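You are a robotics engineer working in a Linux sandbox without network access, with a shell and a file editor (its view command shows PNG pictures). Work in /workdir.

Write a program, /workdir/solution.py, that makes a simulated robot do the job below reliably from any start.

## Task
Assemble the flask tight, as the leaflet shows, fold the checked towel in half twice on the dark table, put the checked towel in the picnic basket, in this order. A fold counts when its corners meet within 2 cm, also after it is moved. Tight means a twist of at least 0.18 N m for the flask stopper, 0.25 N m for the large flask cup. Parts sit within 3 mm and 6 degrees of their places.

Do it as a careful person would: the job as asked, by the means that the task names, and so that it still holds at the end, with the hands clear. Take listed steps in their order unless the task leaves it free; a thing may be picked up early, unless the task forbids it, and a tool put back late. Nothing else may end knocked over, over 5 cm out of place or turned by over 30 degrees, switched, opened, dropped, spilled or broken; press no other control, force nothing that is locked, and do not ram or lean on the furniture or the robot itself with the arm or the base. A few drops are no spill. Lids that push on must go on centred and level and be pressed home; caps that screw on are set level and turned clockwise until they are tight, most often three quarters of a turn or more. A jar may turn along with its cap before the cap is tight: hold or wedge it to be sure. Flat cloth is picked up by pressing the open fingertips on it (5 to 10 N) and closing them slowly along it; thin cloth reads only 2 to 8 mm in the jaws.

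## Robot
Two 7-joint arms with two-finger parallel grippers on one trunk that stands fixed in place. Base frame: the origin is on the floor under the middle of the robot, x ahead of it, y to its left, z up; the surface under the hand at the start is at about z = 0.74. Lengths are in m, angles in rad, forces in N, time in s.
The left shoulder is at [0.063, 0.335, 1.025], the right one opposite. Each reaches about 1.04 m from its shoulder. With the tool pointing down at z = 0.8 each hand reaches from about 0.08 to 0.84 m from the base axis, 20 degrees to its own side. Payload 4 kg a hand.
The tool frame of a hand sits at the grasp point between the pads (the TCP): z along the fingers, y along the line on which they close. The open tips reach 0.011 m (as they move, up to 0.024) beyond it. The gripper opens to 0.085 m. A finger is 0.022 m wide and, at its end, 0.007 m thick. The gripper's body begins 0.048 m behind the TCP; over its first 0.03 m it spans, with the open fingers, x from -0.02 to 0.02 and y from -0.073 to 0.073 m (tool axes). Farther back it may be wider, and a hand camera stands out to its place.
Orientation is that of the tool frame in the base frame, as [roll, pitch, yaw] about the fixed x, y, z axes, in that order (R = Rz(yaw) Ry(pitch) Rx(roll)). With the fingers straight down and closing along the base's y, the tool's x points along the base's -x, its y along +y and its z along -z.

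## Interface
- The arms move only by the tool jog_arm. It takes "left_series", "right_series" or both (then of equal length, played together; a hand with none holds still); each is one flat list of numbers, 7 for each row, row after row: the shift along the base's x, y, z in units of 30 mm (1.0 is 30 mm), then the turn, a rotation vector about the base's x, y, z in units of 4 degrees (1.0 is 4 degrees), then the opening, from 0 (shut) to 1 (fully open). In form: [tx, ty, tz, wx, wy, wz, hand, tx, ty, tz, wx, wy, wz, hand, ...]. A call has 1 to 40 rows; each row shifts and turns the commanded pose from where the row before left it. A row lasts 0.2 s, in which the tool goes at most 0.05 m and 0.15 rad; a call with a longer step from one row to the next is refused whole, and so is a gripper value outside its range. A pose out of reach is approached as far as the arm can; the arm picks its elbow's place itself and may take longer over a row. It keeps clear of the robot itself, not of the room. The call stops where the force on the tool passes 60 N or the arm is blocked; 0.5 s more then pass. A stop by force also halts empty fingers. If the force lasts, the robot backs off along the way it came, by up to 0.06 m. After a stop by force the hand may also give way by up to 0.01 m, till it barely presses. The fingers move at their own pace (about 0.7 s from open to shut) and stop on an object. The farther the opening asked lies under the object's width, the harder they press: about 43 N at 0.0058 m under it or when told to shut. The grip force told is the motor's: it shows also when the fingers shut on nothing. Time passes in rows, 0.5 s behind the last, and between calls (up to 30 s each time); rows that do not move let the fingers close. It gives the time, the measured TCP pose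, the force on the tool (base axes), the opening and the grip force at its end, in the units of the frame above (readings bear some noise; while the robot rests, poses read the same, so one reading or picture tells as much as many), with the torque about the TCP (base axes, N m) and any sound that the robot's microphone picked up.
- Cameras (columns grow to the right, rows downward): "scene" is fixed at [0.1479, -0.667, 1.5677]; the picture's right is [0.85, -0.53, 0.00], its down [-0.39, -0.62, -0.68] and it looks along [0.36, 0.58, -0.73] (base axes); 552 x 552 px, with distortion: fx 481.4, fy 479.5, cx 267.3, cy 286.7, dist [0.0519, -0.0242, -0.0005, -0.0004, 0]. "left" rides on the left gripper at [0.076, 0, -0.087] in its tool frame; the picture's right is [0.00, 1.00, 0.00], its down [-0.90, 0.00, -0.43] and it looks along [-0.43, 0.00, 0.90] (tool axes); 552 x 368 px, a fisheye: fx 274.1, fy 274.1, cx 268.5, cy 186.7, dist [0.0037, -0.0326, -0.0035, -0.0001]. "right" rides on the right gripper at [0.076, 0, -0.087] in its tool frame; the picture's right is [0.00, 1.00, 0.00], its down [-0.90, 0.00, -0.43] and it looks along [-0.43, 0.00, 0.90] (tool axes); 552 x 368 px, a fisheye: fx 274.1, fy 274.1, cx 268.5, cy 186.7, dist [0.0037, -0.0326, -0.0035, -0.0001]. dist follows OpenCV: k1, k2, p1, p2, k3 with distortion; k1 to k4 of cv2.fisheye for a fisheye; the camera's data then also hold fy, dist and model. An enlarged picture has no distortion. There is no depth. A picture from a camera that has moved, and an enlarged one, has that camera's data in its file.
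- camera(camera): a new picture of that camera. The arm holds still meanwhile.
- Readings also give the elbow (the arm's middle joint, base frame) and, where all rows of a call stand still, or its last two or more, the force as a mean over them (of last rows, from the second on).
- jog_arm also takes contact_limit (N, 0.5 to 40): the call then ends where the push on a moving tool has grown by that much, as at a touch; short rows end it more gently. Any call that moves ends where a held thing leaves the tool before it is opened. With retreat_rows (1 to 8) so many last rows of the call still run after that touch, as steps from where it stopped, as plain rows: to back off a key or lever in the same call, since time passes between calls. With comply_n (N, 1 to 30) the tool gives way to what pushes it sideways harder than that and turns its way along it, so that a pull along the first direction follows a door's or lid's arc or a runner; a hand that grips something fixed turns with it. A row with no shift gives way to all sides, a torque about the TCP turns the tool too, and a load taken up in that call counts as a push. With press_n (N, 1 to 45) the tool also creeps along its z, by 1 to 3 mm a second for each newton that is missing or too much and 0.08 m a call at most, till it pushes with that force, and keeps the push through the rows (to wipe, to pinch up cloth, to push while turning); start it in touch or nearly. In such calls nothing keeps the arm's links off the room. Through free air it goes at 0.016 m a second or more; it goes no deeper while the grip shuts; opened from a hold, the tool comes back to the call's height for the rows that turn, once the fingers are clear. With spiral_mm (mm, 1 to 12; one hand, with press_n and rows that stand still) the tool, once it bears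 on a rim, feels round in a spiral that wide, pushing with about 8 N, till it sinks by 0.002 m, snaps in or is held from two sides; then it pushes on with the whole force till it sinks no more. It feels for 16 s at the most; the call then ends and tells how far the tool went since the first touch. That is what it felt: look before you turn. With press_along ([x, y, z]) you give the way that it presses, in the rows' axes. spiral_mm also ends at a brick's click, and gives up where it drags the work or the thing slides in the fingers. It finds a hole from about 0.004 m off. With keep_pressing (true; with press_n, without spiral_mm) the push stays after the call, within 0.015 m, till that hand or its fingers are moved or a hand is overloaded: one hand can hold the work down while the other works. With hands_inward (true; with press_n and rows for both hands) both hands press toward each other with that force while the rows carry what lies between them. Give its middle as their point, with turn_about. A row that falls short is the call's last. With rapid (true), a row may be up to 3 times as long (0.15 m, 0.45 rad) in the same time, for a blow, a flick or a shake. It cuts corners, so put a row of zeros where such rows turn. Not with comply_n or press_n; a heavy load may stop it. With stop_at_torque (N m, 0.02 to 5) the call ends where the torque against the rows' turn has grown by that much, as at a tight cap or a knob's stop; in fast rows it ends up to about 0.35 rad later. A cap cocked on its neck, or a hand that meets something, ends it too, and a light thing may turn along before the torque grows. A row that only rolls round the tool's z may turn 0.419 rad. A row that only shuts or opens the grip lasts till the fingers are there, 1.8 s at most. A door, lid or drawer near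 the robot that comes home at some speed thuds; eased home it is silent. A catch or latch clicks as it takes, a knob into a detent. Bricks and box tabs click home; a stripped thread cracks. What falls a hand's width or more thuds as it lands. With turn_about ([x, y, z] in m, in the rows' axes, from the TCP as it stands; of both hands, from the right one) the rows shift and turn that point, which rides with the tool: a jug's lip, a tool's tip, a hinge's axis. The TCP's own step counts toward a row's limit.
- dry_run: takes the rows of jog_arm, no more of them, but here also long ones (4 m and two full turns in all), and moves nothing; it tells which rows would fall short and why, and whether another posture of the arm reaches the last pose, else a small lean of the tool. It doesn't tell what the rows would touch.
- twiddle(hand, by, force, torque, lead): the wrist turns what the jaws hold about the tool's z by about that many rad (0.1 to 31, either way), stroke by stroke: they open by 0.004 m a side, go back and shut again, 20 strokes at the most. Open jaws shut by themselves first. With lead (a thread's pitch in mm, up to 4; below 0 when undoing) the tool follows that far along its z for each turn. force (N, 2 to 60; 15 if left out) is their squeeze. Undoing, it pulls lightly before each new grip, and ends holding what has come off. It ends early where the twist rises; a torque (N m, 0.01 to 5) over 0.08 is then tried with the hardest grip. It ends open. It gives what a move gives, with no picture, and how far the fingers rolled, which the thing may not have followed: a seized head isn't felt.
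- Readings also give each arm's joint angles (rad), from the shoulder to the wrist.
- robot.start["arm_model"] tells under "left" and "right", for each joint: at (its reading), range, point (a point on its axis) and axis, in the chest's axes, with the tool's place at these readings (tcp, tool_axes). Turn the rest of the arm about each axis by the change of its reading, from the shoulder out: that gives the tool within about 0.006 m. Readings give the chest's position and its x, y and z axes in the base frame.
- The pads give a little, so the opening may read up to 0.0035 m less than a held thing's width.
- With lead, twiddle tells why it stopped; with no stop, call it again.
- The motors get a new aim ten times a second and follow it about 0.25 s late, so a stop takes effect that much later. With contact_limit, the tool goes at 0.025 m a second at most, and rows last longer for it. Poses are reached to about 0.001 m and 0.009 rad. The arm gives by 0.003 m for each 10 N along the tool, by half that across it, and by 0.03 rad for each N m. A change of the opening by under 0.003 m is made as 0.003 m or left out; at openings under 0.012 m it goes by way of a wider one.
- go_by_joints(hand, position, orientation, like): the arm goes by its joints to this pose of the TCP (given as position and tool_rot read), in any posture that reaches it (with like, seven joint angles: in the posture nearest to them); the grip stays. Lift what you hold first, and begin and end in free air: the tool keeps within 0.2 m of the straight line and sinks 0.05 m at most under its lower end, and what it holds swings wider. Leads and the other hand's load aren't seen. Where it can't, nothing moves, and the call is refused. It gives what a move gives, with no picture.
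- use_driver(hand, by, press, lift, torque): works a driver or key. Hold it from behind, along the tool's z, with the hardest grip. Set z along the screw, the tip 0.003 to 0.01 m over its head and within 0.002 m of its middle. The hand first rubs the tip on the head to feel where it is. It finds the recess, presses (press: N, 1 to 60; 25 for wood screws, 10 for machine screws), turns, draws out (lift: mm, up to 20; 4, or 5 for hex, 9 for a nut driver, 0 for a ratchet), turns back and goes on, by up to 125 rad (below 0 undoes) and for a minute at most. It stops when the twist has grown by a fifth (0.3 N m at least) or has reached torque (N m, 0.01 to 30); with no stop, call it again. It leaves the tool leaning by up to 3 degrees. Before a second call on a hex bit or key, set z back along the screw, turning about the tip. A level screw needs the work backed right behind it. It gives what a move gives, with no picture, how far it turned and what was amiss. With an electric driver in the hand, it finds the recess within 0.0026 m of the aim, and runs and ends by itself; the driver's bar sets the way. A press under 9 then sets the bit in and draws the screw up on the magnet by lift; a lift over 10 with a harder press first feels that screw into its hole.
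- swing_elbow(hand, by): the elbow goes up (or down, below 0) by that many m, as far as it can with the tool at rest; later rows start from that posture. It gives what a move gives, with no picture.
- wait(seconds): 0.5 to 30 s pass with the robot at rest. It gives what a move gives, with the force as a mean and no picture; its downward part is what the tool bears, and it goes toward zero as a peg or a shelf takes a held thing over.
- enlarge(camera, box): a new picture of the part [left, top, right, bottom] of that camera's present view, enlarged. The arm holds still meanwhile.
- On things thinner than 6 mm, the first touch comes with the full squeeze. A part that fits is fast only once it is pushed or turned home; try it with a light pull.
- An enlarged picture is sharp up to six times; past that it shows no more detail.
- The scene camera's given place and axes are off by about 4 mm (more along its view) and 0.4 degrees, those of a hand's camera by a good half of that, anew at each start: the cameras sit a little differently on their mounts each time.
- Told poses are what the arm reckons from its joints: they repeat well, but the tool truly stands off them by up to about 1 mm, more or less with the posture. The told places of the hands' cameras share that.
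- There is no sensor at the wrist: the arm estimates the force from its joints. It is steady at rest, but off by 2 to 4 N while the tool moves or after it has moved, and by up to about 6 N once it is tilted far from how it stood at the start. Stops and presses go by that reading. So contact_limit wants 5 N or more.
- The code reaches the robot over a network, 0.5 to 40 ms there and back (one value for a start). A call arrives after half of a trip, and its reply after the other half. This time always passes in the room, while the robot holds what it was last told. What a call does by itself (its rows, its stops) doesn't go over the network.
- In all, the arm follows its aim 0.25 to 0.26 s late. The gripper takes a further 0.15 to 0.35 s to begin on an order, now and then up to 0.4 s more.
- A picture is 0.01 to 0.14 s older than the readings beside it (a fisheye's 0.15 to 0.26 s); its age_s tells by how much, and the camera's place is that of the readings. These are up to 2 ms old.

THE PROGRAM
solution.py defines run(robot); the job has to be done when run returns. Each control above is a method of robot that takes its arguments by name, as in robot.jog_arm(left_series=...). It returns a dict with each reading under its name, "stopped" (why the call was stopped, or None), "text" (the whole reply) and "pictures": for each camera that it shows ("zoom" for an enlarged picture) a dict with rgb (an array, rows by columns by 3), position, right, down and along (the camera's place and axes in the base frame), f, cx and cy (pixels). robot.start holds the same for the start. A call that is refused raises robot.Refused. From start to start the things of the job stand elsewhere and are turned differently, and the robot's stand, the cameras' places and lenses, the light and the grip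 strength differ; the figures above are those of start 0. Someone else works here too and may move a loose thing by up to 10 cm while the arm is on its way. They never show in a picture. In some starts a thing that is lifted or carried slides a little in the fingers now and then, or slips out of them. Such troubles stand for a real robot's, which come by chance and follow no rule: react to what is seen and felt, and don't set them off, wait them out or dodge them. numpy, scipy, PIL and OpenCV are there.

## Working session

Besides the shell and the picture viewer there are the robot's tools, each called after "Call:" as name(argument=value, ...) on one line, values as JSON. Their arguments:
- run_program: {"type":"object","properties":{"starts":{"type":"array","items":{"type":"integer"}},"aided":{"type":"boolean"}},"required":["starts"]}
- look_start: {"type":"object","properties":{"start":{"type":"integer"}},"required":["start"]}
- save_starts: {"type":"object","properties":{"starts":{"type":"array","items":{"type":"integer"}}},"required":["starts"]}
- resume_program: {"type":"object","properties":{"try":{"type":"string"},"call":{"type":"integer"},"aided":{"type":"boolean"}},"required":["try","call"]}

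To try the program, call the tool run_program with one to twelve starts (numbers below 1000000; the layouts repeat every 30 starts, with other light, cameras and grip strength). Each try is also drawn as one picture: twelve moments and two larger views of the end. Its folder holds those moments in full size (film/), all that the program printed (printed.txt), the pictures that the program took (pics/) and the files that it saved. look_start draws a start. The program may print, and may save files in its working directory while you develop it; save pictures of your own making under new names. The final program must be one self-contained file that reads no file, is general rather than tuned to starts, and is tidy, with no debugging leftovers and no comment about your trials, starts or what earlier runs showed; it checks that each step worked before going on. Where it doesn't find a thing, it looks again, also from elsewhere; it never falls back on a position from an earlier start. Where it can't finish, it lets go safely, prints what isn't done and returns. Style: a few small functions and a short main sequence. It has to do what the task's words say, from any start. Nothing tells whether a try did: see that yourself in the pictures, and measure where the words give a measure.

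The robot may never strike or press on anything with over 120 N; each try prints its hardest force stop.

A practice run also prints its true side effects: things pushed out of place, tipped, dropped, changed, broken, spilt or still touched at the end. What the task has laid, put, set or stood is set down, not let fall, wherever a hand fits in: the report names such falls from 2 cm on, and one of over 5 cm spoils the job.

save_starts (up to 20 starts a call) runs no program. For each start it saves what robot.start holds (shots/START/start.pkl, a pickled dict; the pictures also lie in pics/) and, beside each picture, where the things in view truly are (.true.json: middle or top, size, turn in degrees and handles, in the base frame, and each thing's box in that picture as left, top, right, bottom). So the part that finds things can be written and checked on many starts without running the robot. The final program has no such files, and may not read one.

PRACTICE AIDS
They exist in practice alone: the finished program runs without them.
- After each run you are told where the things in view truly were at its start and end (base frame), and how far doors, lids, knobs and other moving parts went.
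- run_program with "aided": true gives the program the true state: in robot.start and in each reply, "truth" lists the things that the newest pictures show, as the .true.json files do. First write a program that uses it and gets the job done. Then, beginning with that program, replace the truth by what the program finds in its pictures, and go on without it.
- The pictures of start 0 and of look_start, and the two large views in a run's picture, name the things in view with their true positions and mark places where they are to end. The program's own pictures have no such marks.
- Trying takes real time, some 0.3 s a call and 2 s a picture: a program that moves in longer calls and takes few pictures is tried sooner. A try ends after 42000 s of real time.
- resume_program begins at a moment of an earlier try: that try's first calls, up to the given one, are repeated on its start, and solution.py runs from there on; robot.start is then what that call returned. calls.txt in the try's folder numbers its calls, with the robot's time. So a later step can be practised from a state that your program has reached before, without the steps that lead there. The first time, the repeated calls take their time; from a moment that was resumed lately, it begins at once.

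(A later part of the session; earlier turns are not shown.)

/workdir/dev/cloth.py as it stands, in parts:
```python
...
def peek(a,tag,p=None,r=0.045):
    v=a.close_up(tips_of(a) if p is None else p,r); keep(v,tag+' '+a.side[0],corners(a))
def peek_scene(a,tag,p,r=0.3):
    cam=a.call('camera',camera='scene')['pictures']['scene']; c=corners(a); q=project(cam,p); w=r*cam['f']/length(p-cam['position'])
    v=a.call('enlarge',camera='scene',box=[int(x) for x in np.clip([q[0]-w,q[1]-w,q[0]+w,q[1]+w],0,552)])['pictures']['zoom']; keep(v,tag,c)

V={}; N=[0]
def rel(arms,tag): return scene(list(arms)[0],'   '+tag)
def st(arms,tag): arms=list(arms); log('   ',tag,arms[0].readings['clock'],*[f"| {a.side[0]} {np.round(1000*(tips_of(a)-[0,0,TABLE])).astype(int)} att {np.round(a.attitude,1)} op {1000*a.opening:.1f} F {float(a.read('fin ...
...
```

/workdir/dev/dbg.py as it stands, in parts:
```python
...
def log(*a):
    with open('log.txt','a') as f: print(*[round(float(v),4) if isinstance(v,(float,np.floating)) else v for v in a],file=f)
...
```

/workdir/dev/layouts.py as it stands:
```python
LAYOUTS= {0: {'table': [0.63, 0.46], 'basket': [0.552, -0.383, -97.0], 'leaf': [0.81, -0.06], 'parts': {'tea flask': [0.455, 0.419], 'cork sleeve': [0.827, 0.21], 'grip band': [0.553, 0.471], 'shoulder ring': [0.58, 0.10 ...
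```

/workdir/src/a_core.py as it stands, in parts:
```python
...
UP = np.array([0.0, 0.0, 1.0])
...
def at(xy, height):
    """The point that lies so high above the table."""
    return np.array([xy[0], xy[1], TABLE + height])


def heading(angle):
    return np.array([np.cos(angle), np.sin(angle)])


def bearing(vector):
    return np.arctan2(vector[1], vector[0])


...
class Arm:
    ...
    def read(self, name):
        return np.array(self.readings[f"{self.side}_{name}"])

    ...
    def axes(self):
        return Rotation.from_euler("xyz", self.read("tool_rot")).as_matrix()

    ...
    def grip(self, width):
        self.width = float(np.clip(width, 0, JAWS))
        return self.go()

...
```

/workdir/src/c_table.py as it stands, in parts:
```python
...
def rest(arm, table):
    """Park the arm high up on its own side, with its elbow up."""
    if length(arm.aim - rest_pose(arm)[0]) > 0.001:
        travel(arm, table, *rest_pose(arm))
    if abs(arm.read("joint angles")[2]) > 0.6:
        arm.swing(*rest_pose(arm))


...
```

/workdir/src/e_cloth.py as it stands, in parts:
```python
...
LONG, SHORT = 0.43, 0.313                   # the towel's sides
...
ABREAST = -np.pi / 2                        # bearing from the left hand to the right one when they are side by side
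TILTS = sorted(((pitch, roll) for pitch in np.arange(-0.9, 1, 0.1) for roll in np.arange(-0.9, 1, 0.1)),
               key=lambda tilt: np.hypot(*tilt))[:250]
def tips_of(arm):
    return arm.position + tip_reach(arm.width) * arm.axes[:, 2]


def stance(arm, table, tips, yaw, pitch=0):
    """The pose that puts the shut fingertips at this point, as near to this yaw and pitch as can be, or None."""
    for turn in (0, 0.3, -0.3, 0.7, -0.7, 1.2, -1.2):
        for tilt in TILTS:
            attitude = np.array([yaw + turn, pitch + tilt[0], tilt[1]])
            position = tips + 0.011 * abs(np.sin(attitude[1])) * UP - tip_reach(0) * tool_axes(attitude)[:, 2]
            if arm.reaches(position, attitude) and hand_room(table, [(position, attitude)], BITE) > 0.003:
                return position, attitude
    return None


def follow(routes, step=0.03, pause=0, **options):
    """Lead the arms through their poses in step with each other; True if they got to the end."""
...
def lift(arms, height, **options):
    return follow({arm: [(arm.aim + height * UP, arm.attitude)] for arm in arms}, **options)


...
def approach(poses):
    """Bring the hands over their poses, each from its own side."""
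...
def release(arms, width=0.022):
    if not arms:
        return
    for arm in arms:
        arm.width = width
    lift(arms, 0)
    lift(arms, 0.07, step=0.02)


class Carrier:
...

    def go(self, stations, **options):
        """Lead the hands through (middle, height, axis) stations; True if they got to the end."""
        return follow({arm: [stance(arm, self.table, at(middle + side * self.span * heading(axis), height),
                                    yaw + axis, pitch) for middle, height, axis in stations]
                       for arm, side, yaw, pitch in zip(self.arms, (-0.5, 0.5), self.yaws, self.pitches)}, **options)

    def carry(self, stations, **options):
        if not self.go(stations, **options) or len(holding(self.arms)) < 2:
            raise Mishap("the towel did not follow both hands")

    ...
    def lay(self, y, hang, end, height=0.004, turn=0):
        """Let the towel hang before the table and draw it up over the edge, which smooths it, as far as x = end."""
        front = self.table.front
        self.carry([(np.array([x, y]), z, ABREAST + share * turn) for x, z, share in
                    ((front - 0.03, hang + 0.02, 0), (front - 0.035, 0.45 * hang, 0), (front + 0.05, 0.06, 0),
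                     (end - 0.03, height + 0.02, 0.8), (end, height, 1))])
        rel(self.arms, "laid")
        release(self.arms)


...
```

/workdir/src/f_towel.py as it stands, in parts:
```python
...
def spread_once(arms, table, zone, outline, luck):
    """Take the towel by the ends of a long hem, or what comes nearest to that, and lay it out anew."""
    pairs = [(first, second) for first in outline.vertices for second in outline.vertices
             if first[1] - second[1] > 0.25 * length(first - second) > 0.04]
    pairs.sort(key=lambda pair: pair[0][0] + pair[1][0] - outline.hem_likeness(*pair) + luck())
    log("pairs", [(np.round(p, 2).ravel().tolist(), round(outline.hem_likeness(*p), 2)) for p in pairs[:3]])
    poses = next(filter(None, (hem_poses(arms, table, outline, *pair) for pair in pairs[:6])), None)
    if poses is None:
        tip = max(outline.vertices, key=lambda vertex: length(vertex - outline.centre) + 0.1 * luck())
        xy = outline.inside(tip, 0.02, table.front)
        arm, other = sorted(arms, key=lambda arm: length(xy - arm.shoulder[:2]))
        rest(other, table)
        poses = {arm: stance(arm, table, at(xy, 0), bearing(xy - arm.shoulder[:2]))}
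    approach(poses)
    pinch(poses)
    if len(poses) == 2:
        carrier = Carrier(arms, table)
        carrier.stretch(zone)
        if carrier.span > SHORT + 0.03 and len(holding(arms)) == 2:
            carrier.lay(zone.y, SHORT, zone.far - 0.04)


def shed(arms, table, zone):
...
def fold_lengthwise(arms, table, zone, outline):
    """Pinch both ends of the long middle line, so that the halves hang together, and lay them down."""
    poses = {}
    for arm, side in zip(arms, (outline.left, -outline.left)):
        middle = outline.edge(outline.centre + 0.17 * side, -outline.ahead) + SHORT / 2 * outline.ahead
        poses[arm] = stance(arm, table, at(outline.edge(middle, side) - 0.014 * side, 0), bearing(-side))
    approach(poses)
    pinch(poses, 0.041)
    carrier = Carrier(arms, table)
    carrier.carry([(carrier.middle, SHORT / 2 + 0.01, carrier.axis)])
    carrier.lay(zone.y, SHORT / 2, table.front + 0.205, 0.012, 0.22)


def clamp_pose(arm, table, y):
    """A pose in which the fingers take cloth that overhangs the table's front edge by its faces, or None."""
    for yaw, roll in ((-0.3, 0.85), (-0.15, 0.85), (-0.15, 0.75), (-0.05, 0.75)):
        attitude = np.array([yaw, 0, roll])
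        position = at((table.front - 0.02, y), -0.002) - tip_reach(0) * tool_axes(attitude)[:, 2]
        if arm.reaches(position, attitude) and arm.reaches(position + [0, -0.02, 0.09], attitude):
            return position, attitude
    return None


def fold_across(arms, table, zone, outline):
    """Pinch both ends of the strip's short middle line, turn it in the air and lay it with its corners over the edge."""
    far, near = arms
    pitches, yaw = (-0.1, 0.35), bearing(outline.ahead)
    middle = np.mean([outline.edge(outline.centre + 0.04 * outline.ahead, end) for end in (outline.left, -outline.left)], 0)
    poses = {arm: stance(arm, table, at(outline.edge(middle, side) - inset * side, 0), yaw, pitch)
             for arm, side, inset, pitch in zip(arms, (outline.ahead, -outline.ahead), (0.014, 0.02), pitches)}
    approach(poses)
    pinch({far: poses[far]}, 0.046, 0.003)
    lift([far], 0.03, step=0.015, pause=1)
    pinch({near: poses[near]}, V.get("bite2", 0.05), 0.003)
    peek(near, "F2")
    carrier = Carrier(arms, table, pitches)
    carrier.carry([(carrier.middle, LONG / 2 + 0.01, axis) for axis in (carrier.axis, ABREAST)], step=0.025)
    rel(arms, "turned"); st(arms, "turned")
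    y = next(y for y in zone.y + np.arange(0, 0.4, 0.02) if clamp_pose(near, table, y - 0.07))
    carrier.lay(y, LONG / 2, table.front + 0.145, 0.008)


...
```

```bash
cd /workdir && cat dev/cloth.py dev/dbg.py dev/x9.py dev/x11.py dev/last.sh mk.sh; cat src/b_see.py
```

```text
import time as _t, pickle
T0=_t.time()
def tw(a,tag=''):
    t=tru(a,'checked towel')
    if t is None: log(tag,'no truth'); return None
    c=np.array(t['own_corners']); log(tag,'t',a.readings['clock'],'real',round(_t.time()-T0),str(np.round((c-[0,0,TABLE])*1000).astype(int).tolist()).replace(' ',''),'open',t['lies_open'],{k:v for k,v in t.items() if k not in('centre','own_corners','lies_open','top_z')} or ''); return c
def scene(a,tag=''):
    a.call('camera',camera='scene'); return tw(a,tag)
def arms_of(robot):
    R=dict(robot.start); return Arm(robot,'left',R),Arm(robot,'right',R)
def which(a):
    a.call('camera',camera='scene'); b=tru(a,'picnic basket')['top']
    return min(LAYOUTS,key=lambda s:length(np.array(LAYOUTS[s]['basket'][:2])-b[:2]))
def true_table(s):
    Y=LAYOUTS[s]; cx,cy=Y['table']; t=Table.__new__(Table); t.grid=g=Grid((0.1,-1.1),(1.05,0.95),0.005); x,y=np.moveaxis(g.xy,-1,0)
    t.front,t.back=cx-0.25,cx+0.25; t.top=(abs(x-cx)<0.25)&(abs(y-cy)<1)
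    t.tall=(x>Y['leaf'][0]-0.0725)&(abs(y-Y['leaf'][1])<0.21)|(x>cx+0.08)&(y>cy+0.2)
    b=Y['basket']; t.clutter=t.tall|(abs(x-b[0])<0.16)&(abs(y-b[1])<0.125)|(y>cy+0.11)
    t.to_tall,t.to_clutter=t.distances(t.tall),t.distances(t.clutter); t.things={}
    depth=Y['leaf'][0]-0.0725-t.front
    zone=Zone(t.front+min(depth,0.357),float(np.clip(0,b[1]+0.125+0.26,cy+0.11-0.3)))
    return t,zone
def prelude(arms):
    """set the loose parts down along the back of the table, by their true places"""
    s=which(arms[0]); Y=LAYOUTS[s]; cx,cy=Y['table']; table,zone=true_table(s); log('layout',s,Y['table'],zone)
    play({a:a.line([0.42,a.aim[1],1.15]) for a in arms})
    for a in arms: a.swing(*rest_pose(a))
    byname={p.name:p for p in (FLASK,*PARTS)}; gone=set()
    def update():
        for n,p in byname.items():
            t=tru(arms[0],n)
            if t and n not in gone: table.things[n]=Thing(np.array(t['centre'][:2]),p)
    for n,xy in Y['parts'].items(): table.things[n]=Thing(np.array(xy),byname[n])
    arms[0].call('camera',camera='scene'); update()
    global locate
    def locate(arm,table,name):
        arm.picture(); update(); return table.things[name].xy
    inside=lambda xy:(xy[...,0]<table.front+0.38)&(xy[...,1]<zone.y+0.4)
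    for k in range(14):
        todo=[n for n,t in table.things.items() if inside(t.xy)]
        if not todo: break
        n=min(todo,key=lambda n:-table.things[n].xy[1]-0.3*(n==FLASK.name))
        xy=table.grid.xy[::2,::2].reshape(-1,2); xy=xy[~inside(xy)&(table.grid.lookup(table.to_clutter,xy)>0.03)&(xy[:,0]<table.back-0.03)&(xy[:,0]>table.front+0.03)&(table.apart(xy,[n])>0.068)]
        xy=xy[np.argsort(-xy[:,0]-0.3*xy[:,1])]
        try: move(arms,table,n,xy)
        except Failure as f:
            log('prelude',f)
            for a in arms:
                if a.load: a.go(at([table.front-0.06,a.aim[1]],0.2),(0,0,0)); let_go(a)
            if not isinstance(f,Mishap): table.things.pop(n,None); gone.add(n)
            else: arms[0].picture(); update()
    for a in arms: rest(a,table)
    log('prelude done',arms[0].readings['clock'],round(_t.time()-T0),{n:t.xy for n,t in table.things.items()})
    return s,table,zone
PK=[]
def keep(v,tag,c=None):
    im=np.ascontiguousarray(v['rgb'][...,::-1]); s=300/max(im.shape[:2]); im=cv2.resize(im,None,fx=s,fy=s,interpolation=cv2.INTER_AREA); o=np.zeros((300,300,3),np.uint8); o[:im.shape[0],:im.shape[1]]=im
    if c is not None:
        for k,q in enumerate(project(v,c)*s):
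            if np.all(np.abs(q)<1000): cv2.circle(o,(int(q[0]),int(q[1])),4,(255,0,0),1); cv2.putText(o,str(k),(int(q[0])+5,int(q[1])),0,0.45,(255,0,0),1)
    cv2.putText(o,tag,(3,14),0,0.5,(0,255,0),1); PK.append(o)
    t=PK+[o*0]*(-len(PK)%4); cv2.imwrite('peek.png',np.vstack([np.hstack(t[i:i+4]) for i in range(0,len(t),4)]))
def corners(a):
    t=tru(a,'checked towel'); return None if t is None else np.array(t['own_corners'])
def peek(a,tag,p=None,r=0.045):
    v=a.close_up(tips_of(a) if p is None else p,r); keep(v,tag+' '+a.side[0],corners(a))
def peek_scene(a,tag,p,r=0.3):
    cam=a.call('camera',camera='scene')['pictures']['scene']; c=corners(a); q=project(cam,p); w=r*cam['f']/length(p-cam['position'])
    v=a.call('enlarge',camera='scene',box=[int(x) for x in np.clip([q[0]-w,q[1]-w,q[0]+w,q[1]+w],0,552)])['pictures']['zoom']; keep(v,tag,c)

V={}; N=[0]
def rel(arms,tag): return scene(list(arms)[0],'   '+tag)
def st(arms,tag): arms=list(arms); log('   ',tag,arms[0].readings['clock'],*[f"| {a.side[0]} {np.round(1000*(tips_of(a)-[0,0,TABLE])).astype(int)} att {np.round(a.attitude,1)} op {1000*a.opening:.1f} F {float(a.read('finger_force')):.0f} Fz {a.read('ft_force')[2]:.1f}" for a in arms])
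def draw(views,o,c=None):
    g=o.grid; P=g.level(0.003); im=np.where((g.xy[...,1]>o.centre[1])[...,None],sample(views[0],P),sample(views[1],P))[...,::-1].astype(np.uint8)
    im[o.mask&~morph(o.mask,cv2.MORPH_ERODE,1)]=(0,255,0); im=im[::-1,::-1].copy(); px=lambda p:tuple(int(v) for v in (np.array(g.shape)-1-(p[:2]-g.low)/g.pitch)[::-1])
    for p in o.vertices: cv2.circle(im,px(p),2,(0,0,255),-1)
    for k,p in enumerate([] if c is None else c): cv2.circle(im,px(p),3,(255,0,0),1); cv2.putText(im,str(k),(px(p)[0]+5,px(p)[1]),0,0.4,(255,0,0),1)
    m=int(np.clip(px(o.centre)[0],150,im.shape[1]-150)); return im[20:240,m-150:m+150].copy()
def record(arms,views,table,zone,o):
    c=corners(arms[1]); tw(arms[1],'SIGHT %d size %s area %.3f miss %s'%(N[0],np.round(o.size*1000),o.area/LONG/SHORT,[round(1000*o.missing(a,b)) for a in (-1,1) for b in (1,-1)]))
    pickle.dump((views,c,V.get('layout'),tuple(zone)),open('sight%d.pkl'%N[0],'wb')); cv2.imwrite('sight%d.png'%N[0],draw(views,o,c)); N[0]+=1
def resumed(robot):
    arms=arms_of(robot); s=which(arms[0]); table,zone=true_table(s); V['layout']=s; return arms,s,table,zone
def gaps(a):
    c=scene(a,'RESULT'); d=c[:,None]-c; log('   max gap xy %.0f xyz %.0f'%(1000*length(d[...,:2]).max(),1000*length(d).max()),'pairs',[round(1000*length(c[i]-c[j])) for i,j in((0,3),(1,2),(0,1),(3,2))])


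import json, time
np.set_printoptions(precision=4, suppress=True, linewidth=200)
def log(*a):
    with open('log.txt','a') as f: print(*[round(float(v),4) if isinstance(v,(float,np.floating)) else v for v in a],file=f)
def show(a,tag):
    L=a.readings; h=a.side
    log(f'  {tag} {h[0]} t',L['clock'],np.round(a.position,4),np.round(a.attitude,2),'F',L[h+'_ft_force'],'T',L[h+'_ft_torque'],'op',L[h+'_opening'],L[h+'_finger_force'])
    for l in L['text'].split('\n'):
        if not l.startswith(('clock','left_','right_','chest','left joints','right joints')): log('      >',l[:200])
def tru(a,n):
    for t in a.readings.get('truth',[]):
        if t['name']==n: return {k:v for k,v in t.items() if k not in('name','size','box','corners')}
_call=Arm.call
def _logged(self,control,**k):
    r=_call(self,control,**k)
    if control in('jog_arm','go_by_joints') and (r['stopped'] or 'out of reach' in r['text']) and 'contact_limit' not in k:
        log('   !!',r['clock'],r['stopped'],[l[:160] for l in r['text'].split('\n') if not l.startswith(('clock','left_','right_','chest','left joints','right joints'))][:3])
    return r
Arm.call=_logged
def run(robot):
    arms,s,table,zone=resumed(robot); L,R=arms; b=LAYOUTS[s]['basket']
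    try:
        o=see_towel(arms,table,zone)
        fold_lengthwise(arms,table,zone,o); o=see_towel(arms,table,zone); gaps(L)
        fold_across(arms,table,zone,o); o=see_towel(arms,table,zone); gaps(L); peek(R,'fold2',at(o.centre,0),0.15); peek_scene(L,'fold2',at(o.centre,0),0.18)
        pack(arms,table,o,(np.array(b[:2]),np.radians(b[2]+90))); rest(R,table); gaps(L); peek_scene(L,'end',at(b[:2],0),0.2)
    except Failure as f: log('FAILED',f)
def run(robot):
    arms,s,table,zone=resumed(robot); L,R=arms; b=LAYOUTS[s]['basket']
    try:
        o=see_towel(arms,table,zone); gaps(L)
        fold_across(arms,table,zone,o); o=see_towel(arms,table,zone); gaps(L); peek(R,'fold2',at(o.centre,0),0.15); peek_scene(L,'fold2',at(o.centre,0),0.18)
        pack(arms,table,o,(np.array(b[:2]),np.radians(b[2]+90))); rest(R,table); gaps(L); peek_scene(L,'end',at(b[:2],0),0.2)
    except Failure as f: log('FAILED',f)
#!/bin/sh
# show the log of the newest run(s) and make /tmp/m.png of sights + peeks
cd /workdir; n=${1:-$(ls runs | tail -1 | cut -c1-3)}
for d in runs/${n}_start${2:-*}; do echo "== $d"; cut -c1-${W:-230} $d/log.txt; done
python3 - "$n" "${2:-*}" <<'PY'
import cv2,numpy as np,glob,sys,re
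rows=[]
for d in sorted(glob.glob(f'runs/{sys.argv[1]}_start{sys.argv[2]}')):
    ims=[]
    for f in sorted(glob.glob(d+'/sight*.png'),key=lambda f:int(re.findall(r'sight(\d+)',f)[0])):
        i=cv2.imread(f); cv2.putText(i,re.sub('.*start','',f).replace('sight','')[:-4],(2,12),0,0.45,(255,255,0),1); ims.append(i)
    if ims:
        ims+=[ims[0]*0]*(-len(ims)%5); rows+=[np.hstack(ims[i:i+5]) for i in range(0,len(ims),5)]
    p=cv2.imread(d+"/peek.png") if glob.glob(d+"/peek.png") else None
    if p is not None: rows.append(np.pad(p,((0,0),(0,1500-p.shape[1]),(0,0))))
if rows: cv2.imwrite('/tmp/m.png',np.vstack(rows))
PY
#!/bin/sh
cat src/*.py dev/dbg.py "$@" > solution.py && python3 -m py_compile solution.py


def in_view(camera, points):
    """Which points a hand camera sees past its open fingers."""
    column, row = np.moveaxis(project(camera, points), -1, 0)
    u, v = (column - camera["cx"]) / camera["f"], (row - camera["cy"]) / camera["f"]
    return (np.hypot(u, v) < 0.93) & (row > 1) & (v < 0.5) & ((v < 0.11) | (np.abs(u) < 0.26))


def tones(rgb, wood):
    """Log lightness, redness and blueness, each against the table's colour."""
    red, green, blue = np.moveaxis(np.log((rgb + 4.0) / (wood + 4.0)), -1, 0)
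    return np.stack([green, red - green, blue - green], -1).astype(np.float32)


def wood_colour(camera):
    """The table's colour in this picture."""
    pixels = camera["rgb"][::3, ::3].reshape(-1, 3).astype(float) + 1
    red, green, blue = pixels.T
    brown = (red > 1.25 * green) & (red < 1.65 * green) & (green > 1.2 * blue) & (green < 1.7 * blue) & (red > 45)
    return np.median(pixels[brown] if brown.sum() > 200 else pixels, axis=0)


def annulus(inner, outer, pitch):
    """A filter that takes the mean between two radii."""
    steps = np.arange(-round(outer / pitch) - 1, round(outer / pitch) + 2) * pitch
    radius = np.hypot(*np.meshgrid(steps, steps))
    weights = np.clip(np.minimum(radius - inner, outer - radius) / pitch + 0.5, 0, 1)
    return (weights / weights.sum()).astype(np.float32)


def disc(radius):
    return cv2.getStructuringElement(cv2.MORPH_ELLIPSE, (2 * radius + 1, 2 * radius + 1))


class Grid:
    """Square cells over a stretch of the table; the first index runs along x."""

    def __init__(self, low, high, pitch):
        self.low, self.pitch = np.array(low, float), pitch
        self.xy = np.stack(np.meshgrid(*(np.arange(a, b, pitch) for a, b in zip(low, high)), indexing="ij"), -1)
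        self.shape = self.xy.shape[:2]

    def level(self, height):
        return np.dstack([self.xy, np.full(self.shape, TABLE + height)])

    def lookup(self, values, xy):
        index = np.moveaxis((np.asarray(xy)[..., :2] - self.low) / self.pitch, -1, 0)
        return ndimage.map_coordinates(values, index.reshape(2, -1), order=1, mode="nearest").reshape(index.shape[1:])


def hull(mask):
    """The filled convex hull of a mask."""
    filled = np.zeros(mask.shape, np.uint8)
    if mask.any():
        cv2.fillConvexPoly(filled, cv2.convexHull(cv2.findNonZero(mask.astype(np.uint8))), 1)
    return filled > 0


def blobs(mask):
    """The connected pieces of a mask, largest first."""
    labels, count = ndimage.label(mask)
    sizes = np.bincount(labels.ravel())[1:]
    return [labels == index + 1 for index in np.argsort(-sizes)[:20]] if count else []


def morph(mask, operation, radius):
    return cv2.morphologyEx(mask.astype(np.uint8), operation, disc(radius)) > 0


# ---------------------------------------------------------------- the flask's parts

# Sizes in m. radius: of the outline; waist: where the pads take it, so far (hold) under its top;
# hole, rim: radii of the top face; tone: that face's colour, as tones() gives it;
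# seat: height of the part's foot in the finished flask; thread: how far it screws down to that.
Part = namedtuple("Part", "name radius waist hold hole rim height tone seat thread")
FLASK = Part("tea flask", 0.0303, 0.0234, 0.028, 0.0148, 0.0176, 0.162, (0.70, -0.32, 0.29), 0.000, 0)
SLEEVE = Part("cork sleeve", 0.0303, 0.0303, 0.008, 0.0273, 0.0303, 0.060, (0.25, -0.04, -0.05), 0.030, 0)
BAND = Part("grip band", 0.0303, 0.0303, 0.010, 0.0273, 0.0303, 0.018, (0.42, -0.08, -0.65), 0.090, 0)
RING = Part("shoulder ring", 0.0282, 0.0282, 0.008, 0.0239, 0.0282, 0.010, (0.15, 0.20, -0.12), 0.130, 0)
INFUSER = Part("leaf infuser", 0.0173, 0.0173, 0.005, 0.0109, 0.0173, 0.050, (0.70, -0.31, 0.31), 0.120, 0)
SEAL = Part("stopper seal", 0.0174, 0.0174, 0.007, 0.0079, 0.0174, 0.012, (-0.30, 0.65, 0.23), 0.167, 0)
STOPPER = Part("flask stopper", 0.0174, 0.0174, 0.011, 0, 0.0172, 0.023, (-0.15, -0.30, 0.32), 0.170, 0.006)
SMALL_CUP = Part("small flask cup", 0.0222, 0.0222, 0.020, 0, 0.0219, 0.048, (0.95, -0.32, 0.28), 0.150, 0)
LARGE_CUP = Part("large flask cup", 0.0270, 0.0270, 0.020, 0, 0.0267, 0.062, (0.20, -0.65, 0.14), 0.140, 0.006)
PARTS = (SLEEVE, BAND, RING, INFUSER, SEAL, STOPPER, SMALL_CUP, LARGE_CUP)
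TONE_WEIGHTS = np.array([0.4, 1.5, 1.0], np.float32)


def rims_of(part):
    return [radius for radius in (part.hole, part.rim) if radius]


def stray(image, part):
    """How far these tones lie from that of the part's top."""
    return length((image - np.float32(part.tone)) * TONE_WEIGHTS)


def likeness(part, image, pitch):
    """For each cell of a level view in tones, how much it looks like the middle of the part's top."""
    def mean(values, inner, outer):
        return cv2.filter2D(values, -1, annulus(inner, outer, pitch))

    radius = 0.022 if part is FLASK else part.rim
    inner = part.hole + 0.0007 if part.hole else -1
    face = mean(image, inner, radius - 0.0007)
    contrast = [length(face - mean(image, radius + 0.002, radius + 0.006))]
    if part.hole:
        contrast.append(length(face - mean(image, part.hole - 0.005, part.hole - 0.001)))
    contrast = np.minimum(np.mean(contrast, 0), 2 * np.min(contrast, 0)).clip(0, 0.6)
    return contrast - 2 * mean(stray(image, part), inner, radius - 0.0007)


def candidates(part, views, on_table):
    """The likeliest places of a part in these hand pictures, best first."""
    grid = Grid((0.2, -0.8), (0.95, 0.85), 0.002)
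    total, weight = np.zeros(grid.shape), np.zeros(grid.shape)
    points = grid.level(part.height)
    for view in views:
        row, column = ((view["position"][:2] - grid.low) / grid.pitch).astype(int)
        window = np.s_[max(row - 170, 0):row + 170, max(column - 140, 0):max(column + 140, 1)]
        seen = cv2.erode(in_view(view, points[window]).astype(np.uint8), disc(int(part.radius / grid.pitch)),
                         borderValue=0)
        rays = view["position"] - points[window]
        share = seen * (rays[..., 2] / length(rays)) ** 6
        total[window] += share * likeness(part, tones(sample(view, points[window]), wood_colour(view)), grid.pitch)
        weight[window] += share
    score = np.where((weight > 0.05) & on_table(grid.xy), total / (weight + 1e-9), -9)
    peaks = np.argwhere((score == ndimage.maximum_filter(score, 21)) & (score > -9))
    peaks = sorted(map(tuple, peaks), key=lambda cell: -score[cell])[:4]
    return [grid.xy[cell] for cell in peaks]
```

Call:
resume_program(try="034_start2", call=160, aided=true)

```text
start 2: the program ran to its end; ended at 402 s after 65 calls; force stops 0; side effects: none; picture: runs/041_start2/film.png
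truly, at the start (base frame, m): tea flask middle [0.514, 0.281, 0.821], turned 170.0 degrees; cork sleeve middle [0.651, 0.192, 0.77], turned -117.0 degrees; grip band middle [0.392, 0.292, 0.749], turned -10.0 degrees; shoulder ring middle [0.513, 0.378, 0.745], turned 99.0 degrees; leaf infuser middle [0.707, 0.432, 0.765], turned 135.0 degrees; stopper seal middle [0.559, 0.093, 0.746], turned -3.0 degrees; small flask cup middle [0.542, 0.171, 0.764], turned -117.0 degrees; flask stopper middle [0.611, 0.275, 0.751], turned -125.0 degrees; large flask cup middle [0.635, 0.383, 0.771], turned -4.0 degrees; checked towel middle [0.547, -0.132, 0.762], its own corners [[0.534, -0.098, 0.741], [0.655, -0.196, 0.772], [0.568, -0.145, 0.798], [0.458, -0.041, 0.741]], 23% lying open; dark table top [0.58, 0.41, 0.74], turned -90.0 degrees; picnic basket top [0.512, -0.433, 0.745], turned -93.0 degrees; flask leaflet middle [0.757, -0.14, 0.883], turned -89.0 degrees
truly, at the end (base frame, m): tea flask middle [0.74, 0.37, 0.821], turned -130.0 degrees; cork sleeve middle [0.74, 0.15, 0.77], turned -49.0 degrees; grip band middle [0.759, 0.219, 0.749], turned -113.0 degrees; shoulder ring middle [0.75, 0.49, 0.745], turned 176.0 degrees; leaf infuser middle [0.707, 0.432, 0.765], turned 135.0 degrees; stopper seal middle [0.6, 0.489, 0.746], turned 108.0 degrees; small flask cup middle [0.641, 0.419, 0.764], turned -66.0 degrees; flask stopper middle [0.67, 0.49, 0.752], turned -14.0 degrees; large flask cup middle [0.759, 0.29, 0.771], turned 82.0 degrees; checked towel middle [0.538, -0.379, 0.763], its own corners [[0.642, -0.356, 0.764], [0.622, -0.355, 0.759], [0.636, -0.362, 0.755], [0.627, -0.352, 0.763]], 13% lying open; dark table top [0.58, 0.41, 0.74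], turned -90.0 degrees; picnic basket top [0.526, -0.426, 0.745], turned -93.0 degrees; picnic basket middle [0.526, -0.426, 0.767], turned -93.0 degrees; yellow vented lid middle [0.415, 0.59, 0.75], turned -90.0 degrees; airlock bell middle [0.51, 0.6, 0.755], turned -90.0 degrees; red airlock middle [0.63, 0.543, 0.778], turned -90.0 degrees
```

```bash
cd /workdir && dev/last.sh
```

```text
== runs/041_start2
SIGHT 0 size [159. 438.] area 0.496 miss [18, 10, 13, 2] t 313.0 real 13 [[406,212,1],[402,-215,15],[407,-225,1],[404,210,1]] open 0.5 
RESULT t 313.0 real 14 [[406,212,1],[402,-215,15],[407,-225,1],[404,210,1]] open 0.5 
   max gap xy 437 xyz 437 pairs [3, 18, 427, 435]
    hover 317.8 | l [542  -1  12] att [ 0.  -0.1 -0. ] op 46.5 F 0 Fz 0.0
    closed 324.1 | l [544  -2   3] att [ 0.  -0.1 -0. ] op 3.6 F 28 Fz 9.3
    lifted 46 326.4 | l [541  -1  17] att [ 0.  -0.1 -0. ] op 3.3 F 28 Fz -1.5
    hover 329.2 | r [420  -2  16] att [ 0.   0.3 -0. ] op 50.4 F 0 Fz 0.6
    closed 333.7 | r [423   0   5] att [0.  0.4 0. ] op 4.8 F 28 Fz 9.0
    lifted 50 335.9 | r [421  -2  20] att [0.  0.4 0. ] op 4.5 F 29 Fz -0.7
   turned t 340.6 real 147 [[476,-104,43],[496,-107,58],[489,-84,26],[474,-99,37]] open 0.07 
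    turned 340.6 | l [478  61 221] att [ 1.6 -0.1 -0. ] op 3.3 F 28 Fz -1.7 | r [480 -65 224] att [ 1.6  0.3 -0. ] op 4.5 F 28 Fz -0.4
   laid t 345.4 real 178 [[303,-31,-9],[310,-24,-9],[295,-20,-15],[301,-28,-10]] open 0.23 
SIGHT 1 size [193. 160.] area 0.208 miss [22, 12, 4, 8] t 356.9 real 204 [[303,-32,-14],[313,-25,-13],[299,-21,-21],[303,-30,-15]] open 0.24 
RESULT t 356.9 real 205 [[303,-32,-14],[313,-25,-13],[299,-21,-21],[303,-30,-15]] open 0.24 
   max gap xy 15 xyz 17 pairs [2, 17, 12, 12]
clamp [ 0.3092 -0.0039  0.7555] [-0.05  0.    0.75]
    clamped 377.6 | r [305  10  -7] att [-0.   0.   0.8] op 4.5 F 28 Fz 1.9
   clamped t 377.6 real 237 [[280,-21,21],[307,-2,4],[293,6,-2],[304,-4,6]] open 0.22 
way (array([ 0.3848, -0.5034,  1.0916]), array([ 2.1484, -0.45  ,  0.    ])) (array([ 0.6036, -0.3621,  0.7894]), array([ 2.1484, -0.45  ,  0.45  ]))
   lifted t 382.1 real 265 [[387,31,387],[396,23,353],[386,37,349],[395,24,357]] open 0.09 
    hang 382.1 | r [391  32 339] att [-0.9 -0.4  0. ] op 3.9 F 28 Fz -0.8
   down t 392.7 real 323 [[622,-373,77],[600,-365,47],[604,-381,44],[602,-365,51]] open 0.12 
RESULT t 402.4 real 345 [[642,-356,24],[622,-355,19],[636,-362,15],[627,-352,23]] open 0.13 
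   max gap xy 20 xyz 21 pairs [16, 16, 21, 16]
```

View /tmp/m.png

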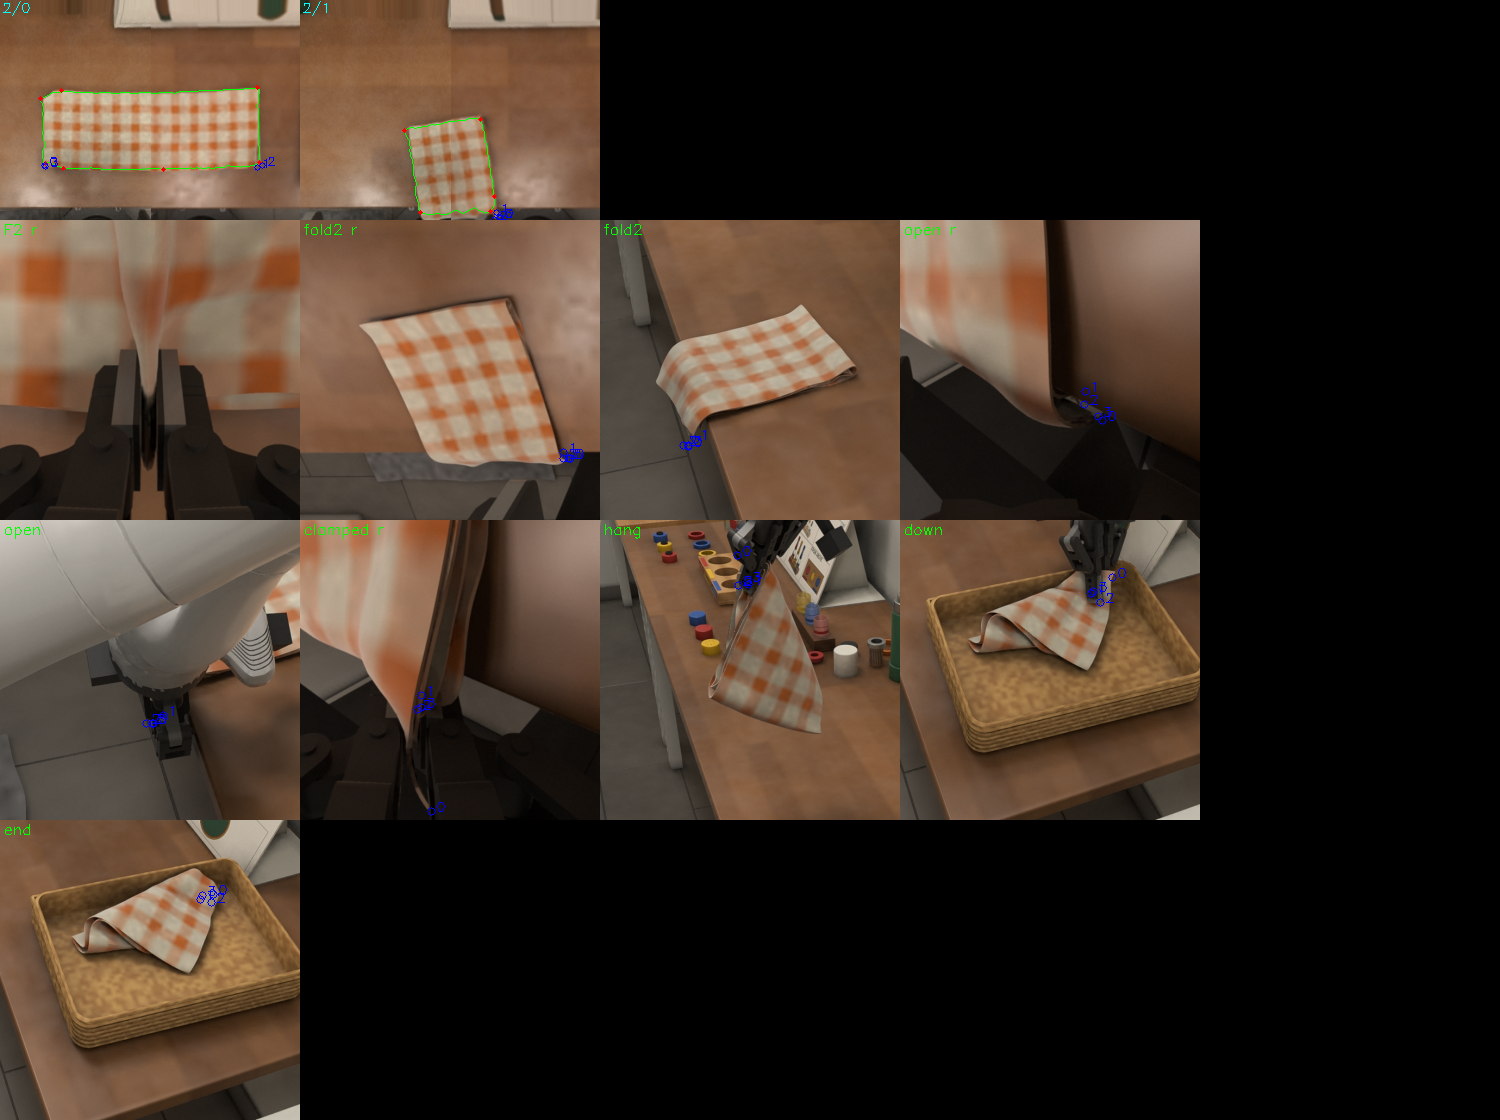

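```bash
cd /workdir; W=200 dev/last.sh 038 | tail -12; cp /tmp/m.png /tmp/m38.png; W=200 dev/last.sh 039 | tail -12; python3 -c "
import cv2,numpy as np
a=cv2.imread('runs/038_start2/peek.png');b=cv2.imread('runs/039_start2/peek.png');cv2.imwrite('/tmp/m.png',np.vstack([a,b]))
exec(open('dev/layouts.py').read())
for s,Y in LAYOUTS.items(): print(s,'front %.2f cy %.2f'%(Y['table'][0]-.25,Y['table'][1]),'basket',np.round(Y['basket'],2),'leaf',np.round(Y['leaf'],2))
"
```

```text
RESULT t 366.8 real 244 [[416,-108,3],[431,-114,1],[412,-104,1],[415,-106,2]] open 0.26 
   max gap xy 21 xyz 21 pairs [2, 21, 16, 4]
    hover 382.9 | r [599   0   8] att [ 1.7 -0.  -0. ] op 50.1 F 0 Fz 0.9
    closed 388.6 | r [602   1   7] att [ 1.7 -0.  -0. ] op 2.7 F 28 Fz 9.3
    lifted 50 391.0 | r [599   0  21] att [ 1.7  0.  -0. ] op 2.7 F 28 Fz -1.0
    hover 393.5 | r [597   2   6] att [ 1.7 -0.  -0. ] op 55.2 F 0 Fz 0.3
    closed 399.2 | r [597   4   3] att [1.7 0.  0. ] op 3.9 F 25 Fz 8.2
    lifted 55 402.2 | r [597   3  17] att [1.7 0.  0. ] op 3.6 F 24 Fz -0.3
   lifted t 405.5 real 378 [[411,-96,128],[468,-80,96],[430,-92,101],[427,-86,102]] open 0.07 
   over basket t 409.9 real 407 [[354,-478,57],[423,-489,19],[374,-490,27],[380,-477,24]] open 0.07 
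RESULT t 423.8 real 448 [[448,-519,6],[460,-478,6],[434,-508,8],[422,-499,14]] open 0.26 
   max gap xy 43 xyz 44 pairs [34, 40, 43, 16]
    hover 394.8 | r [605   3   6] att [ 0.1  0.1 -0. ] op 51.6 F 0 Fz 0.7
    closed 405.3 | r [608   6   4] att [0.1 0.1 0. ] op 4.5 F 6 Fz 8.9
    lifted 51 407.5 | r [606   3  17] att [0.1 0.1 0. ] op 2.1 F 28 Fz -0.7
    hover 410.0 | r [605   1   7] att [ 0.1  0.1 -0. ] op 58.5 F 0 Fz -0.3
    closed 415.5 | r [608   3   5] att [0.1 0.1 0. ] op 7.2 F 16 Fz 9.7
    lifted 57 417.7 | r [606   1  17] att [0.1 0.1 0. ] op 6.9 F 16 Fz -0.1
   lifted t 421.3 real 473 [[372,-67,130],[400,-40,109],[380,-66,107],[357,-66,122]] open 0.09 
    hang 421.3 | r [427 -23 300] att [ 0.1  0.8 -0. ] op 6.9 F 16 Fz -0.3
   over basket t 425.6 real 499 [[350,-460,57],[384,-429,52],[356,-460,35],[337,-454,47]] open 0.09 
    over 425.6 | r [ 409 -428  224] att [-0.1  0.7  0.1] op 6.9 F 15 Fz 0.1
RESULT t 441.7 real 546 [[437,-488,6],[498,-431,6],[420,-481,8],[423,-471,9]] open 0.23 
   max gap xy 93 xyz 93 pairs [22, 93, 83, 10]
0 front 0.38 cy 0.46 basket [  0.55  -0.38 -97.  ] leaf [ 0.81 -0.06]
1 front 0.28 cy 0.16 basket [  0.5   -0.69 -90.  ] leaf [ 0.71 -0.35]
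2 front 0.33 cy 0.41 basket [  0.51  -0.43 -93.  ] leaf [ 0.76 -0.14]
3 front 0.28 cy 0.46 basket [  0.47  -0.34 -86.  ] leaf [ 0.71 -0.07]
4 front 0.33 cy 0.41 basket [  0.5   -0.41 -81.  ] leaf [ 0.76 -0.12]
5 front 0.33 cy 0.51 basket [  0.58  -0.36 -95.  ] leaf [0.76 0.01]
6 front 0.33 cy 0.41 basket [  0.59  -0.45 -95.  ] leaf [ 0.73 -0.09]
7 front 0.38 cy 0.46 basket [  0.55  -0.37 -86.  ] leaf [ 0.81 -0.06]
8 front 0.33 cy 0.51 basket [  0.5   -0.31 -87.  ] leaf [ 0.76 -0.01]
9 front 0.33 cy 0.41 basket [  0.56  -0.42 -90.  ] leaf [ 0.76 -0.08]
10 front 0.33 cy 0.61 basket [  0.61  -0.24 -87.  ] leaf [0.7 0.1]
11 front 0.33 cy 0.41 basket [  0.55  -0.46 -95.  ] leaf [ 0.77 -0.11]
12 front 0.28 cy 0.46 basket [  0.5   -0.38 -83.  ] leaf [0.7 0. ]
13 front 0.38 cy 0.56 basket [  0.66  -0.28 -84.  ] leaf [0.77 0.12]
14 front 0.33 cy 0.51 basket [  0.5   -0.37 -88.  ] leaf [ 0.76 -0.01]
15 front 0.38 cy 0.36 basket [  0.57  -0.5  -91.  ] leaf [ 0.79 -0.16]
16 front 0.28 cy 0.36 basket [  0.44  -0.48 -92.  ] leaf [ 0.71 -0.16]
17 front 0.28 cy 0.36 basket [  0.44  -0.49 -86.  ] leaf [ 0.71 -0.16]
18 front 0.33 cy 0.31 basket [  0.54  -0.53 -80.  ] leaf [ 0.74 -0.18]
19 front 0.28 cy 0.36 basket [  0.54  -0.42 -86.  ] leaf [ 0.66 -0.06]
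20 front 0.33 cy 0.41 basket [  0.5   -0.45 -92.  ] leaf [ 0.76 -0.12]
21 front 0.33 cy 0.01 basket [  0.53  -0.86 -90.  ] leaf [ 0.76 -0.51]
22 front 0.43 cy 0.31 basket [  0.59  -0.45 -95.  ] leaf [ 0.86 -0.21]
23 front 0.33 cy 0.41 basket [  0.61  -0.45 -89.  ] leaf [ 0.74 -0.07]
24 front 0.33 cy 0.41 basket [  0.51  -0.43 -93.  ] leaf [ 0.76 -0.13]
25 front 0.28 cy 0.36 basket [  0.51  -0.5  -91.  ] leaf [ 0.71 -0.16]
26 front 0.28 cy 0.36 basket [  0.44  -0.52 -92.  ] leaf [ 0.71 -0.14]
27 front 0.38 cy 0.46 basket [  0.55  -0.41 -96.  ] leaf [ 0.76 -0.06]
28 front 0.33 cy 0.31 basket [   0.54   -0.54 -100.  ] leaf [ 0.76 -0.21]
29 front 0.23 cy 0.21 basket [  0.43  -0.6  -90.  ] leaf [ 0.66 -0.32]
```

View /tmp/m.png

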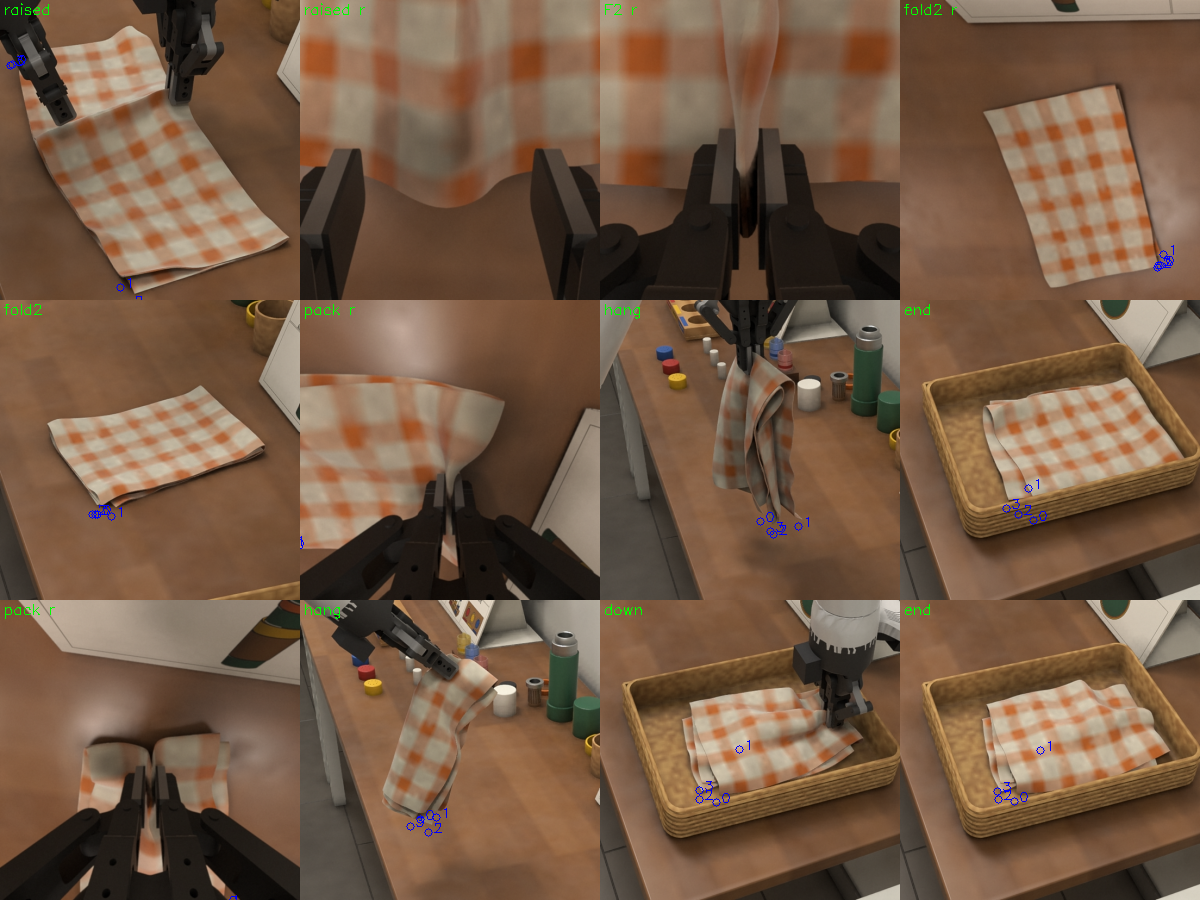

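```bash
cd /workdir && cp src/f_towel.py dev/old_f_clamp.py && python3 - <<'E'
import re
p='src/e_cloth.py'; s=open(p).read()
s=s.replace('''def stance(arm, table, tips, yaw, pitch=0):
    """The pose that puts the shut fingertips at this point, as near to this yaw and pitch as can be, or None."""
    for turn in (0, 0.3, -0.3, 0.7, -0.7, 1.2, -1.2):
        for tilt in TILTS:
            attitude = np.array([yaw + turn, pitch + tilt[0], tilt[1]])''','''def stance(arm, table, tips, yaw, pitch=0, roll=0):
    """The pose that puts the shut fingertips at this point, as near to this attitude as can be, or None."""
    for turn in (0, 0.3, -0.3, 0.7, -0.7, 1.2, -1.2):
        for tilt in TILTS:
            attitude = np.array([yaw + turn, pitch + tilt[0], roll + tilt[1]])''')
s=s.replace('''    def go(self, stations, **options):
        """Lead the hands through (middle, height, axis) stations; True if they got to the end."""
        return follow({arm: [stance(arm, self.table, at(middle + side * self.span * heading(axis), height),
                                    yaw + axis, pitch) for middle, height, axis in stations]''','''    def go(self, stations, roll=0, **options):
        """Lead the hands through (middle, height, axis) stations; True if they got to the end."""
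        return follow({arm: [stance(arm, self.table, at(middle + side * self.span * heading(axis), height),
                                    yaw + axis, pitch, roll) for middle, height, axis in stations]''')
s=s.replace('''        rel(self.arms, "laid")
        release(self.arms)
''','''        rel(self.arms, "laid")
''')
s=s.replace('''    lift(arms, 0)
    lift(arms, 0.07, step=0.02)''','''    lift(arms, 0)
    follow({arm: [(arm.aim - 0.07 * arm.axes[:, 2], arm.attitude)] for arm in arms}, step=0.02)''')
open(p,'w').write(s)
p='src/f_towel.py'; s=open(p).read()
s=s.replace('''            carrier.lay(zone.y, SHORT, zone.far - 0.04)
''','''            carrier.lay(zone.y, SHORT, zone.far - 0.04)
            release(arms)
''')
s=s.replace('''0.012, 0.22)
''','''0.012, 0.22)
    release(arms)
''')
i=s.index('def clamp_pose'); j=s.index('def fold_across'); s=s[:i]+s[j:]
i=s.index('    y = next(y for y in zone.y')
s=s[:i]+'''    carrier.lay(zone.y, LONG / 2, table.front + 0.225, 0.008)
    carrier.carry([(carrier.middle - [0.003, 0], 0.01, ABREAST)], roll=-V.get("lean", 0.6))
    peek_scene(far, "lean", at(carrier.middle, 0), 0.12)
    release(arms)


def basket_way(arm, table, basket):
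    """Poses that draw the hanging towel over the basket's near rim and along its floor."""
    centre, angle = basket
    return [stance(arm, table, at(centre + along * heading(angle), height), angle + np.pi / 2, 0, roll)
            for along, height, roll in ((-0.175, 0.29, 0), (-0.175, 0.21, 0), (-0.12, 0.19, 0), (-0.03, 0.11, 0.1),
                                        (0.05, 0.045, 0.25), (0.082, 0.016, 0.35))]


def pack(arms, table, outline, basket):
    """Take the folded towel by the middle of its raised edge and lay it in the basket."""
    left, right = arms
    rest(left, table)
    edge = outline.edge(outline.centre, outline.ahead)
    yaw = bearing(outline.left)
    position, attitude = stance(right, table, at(edge - 0.008 * outline.ahead, 0.006), yaw, 0, 0.15)
    approach({right: (position, attitude)})
    right.width = 0.044
    right.go(position + 0.02 * UP)
    right.go(position, pause=2)
    peek(right, "open", r=0.06)
    for width in (0.03, 0.02, 0.01, 0):
        right.grip(width)
    st([right], "clamped"); rel(arms, "clamped"); peek(right, "clamped", r=0.06)
    tips = tips_of(right)[:2]
    follow({right: [stance(right, table, at(tips - back * outline.ahead, height), yaw)
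                    for back, height in ((0.005, 0.04), (0.06, 0.14), (0.15, 0.22), (0.17, 0.29))]}, pause=2)
    rel([right], "lifted"); peek_scene(right, "hang", tips_of(right) - 0.1 * UP, 0.2); st([right], "hang")
    way = basket_way(right, table, basket)
    log("way", way[0], way[-1])
    follow({right: way[:2]}, pause=2)
    follow({right: way[2:4]}, step=0.02)
    rel([right], "rim"); peek_scene(right, "rim", at(basket[0] - [0.1, 0], 0), 0.2)
    follow({right: way[4:]}, step=0.02)
    rel([right], "down"); peek_scene(right, "down", at(basket[0], 0), 0.2)
    release([right])
'''
open(p,'w').write(s)
E
sed -i 's/t.clutter=t.tall|(abs(x-b\[0\])<0.16)&(abs(y-b\[1\])<0.125)|(y>cy+0.11)/t.clutter=t.tall|(y>cy+0.11)/' dev/cloth.py; ./mk.sh dev/layouts.py dev/cloth.py dev/x11.py
```

```text
(no output)
```

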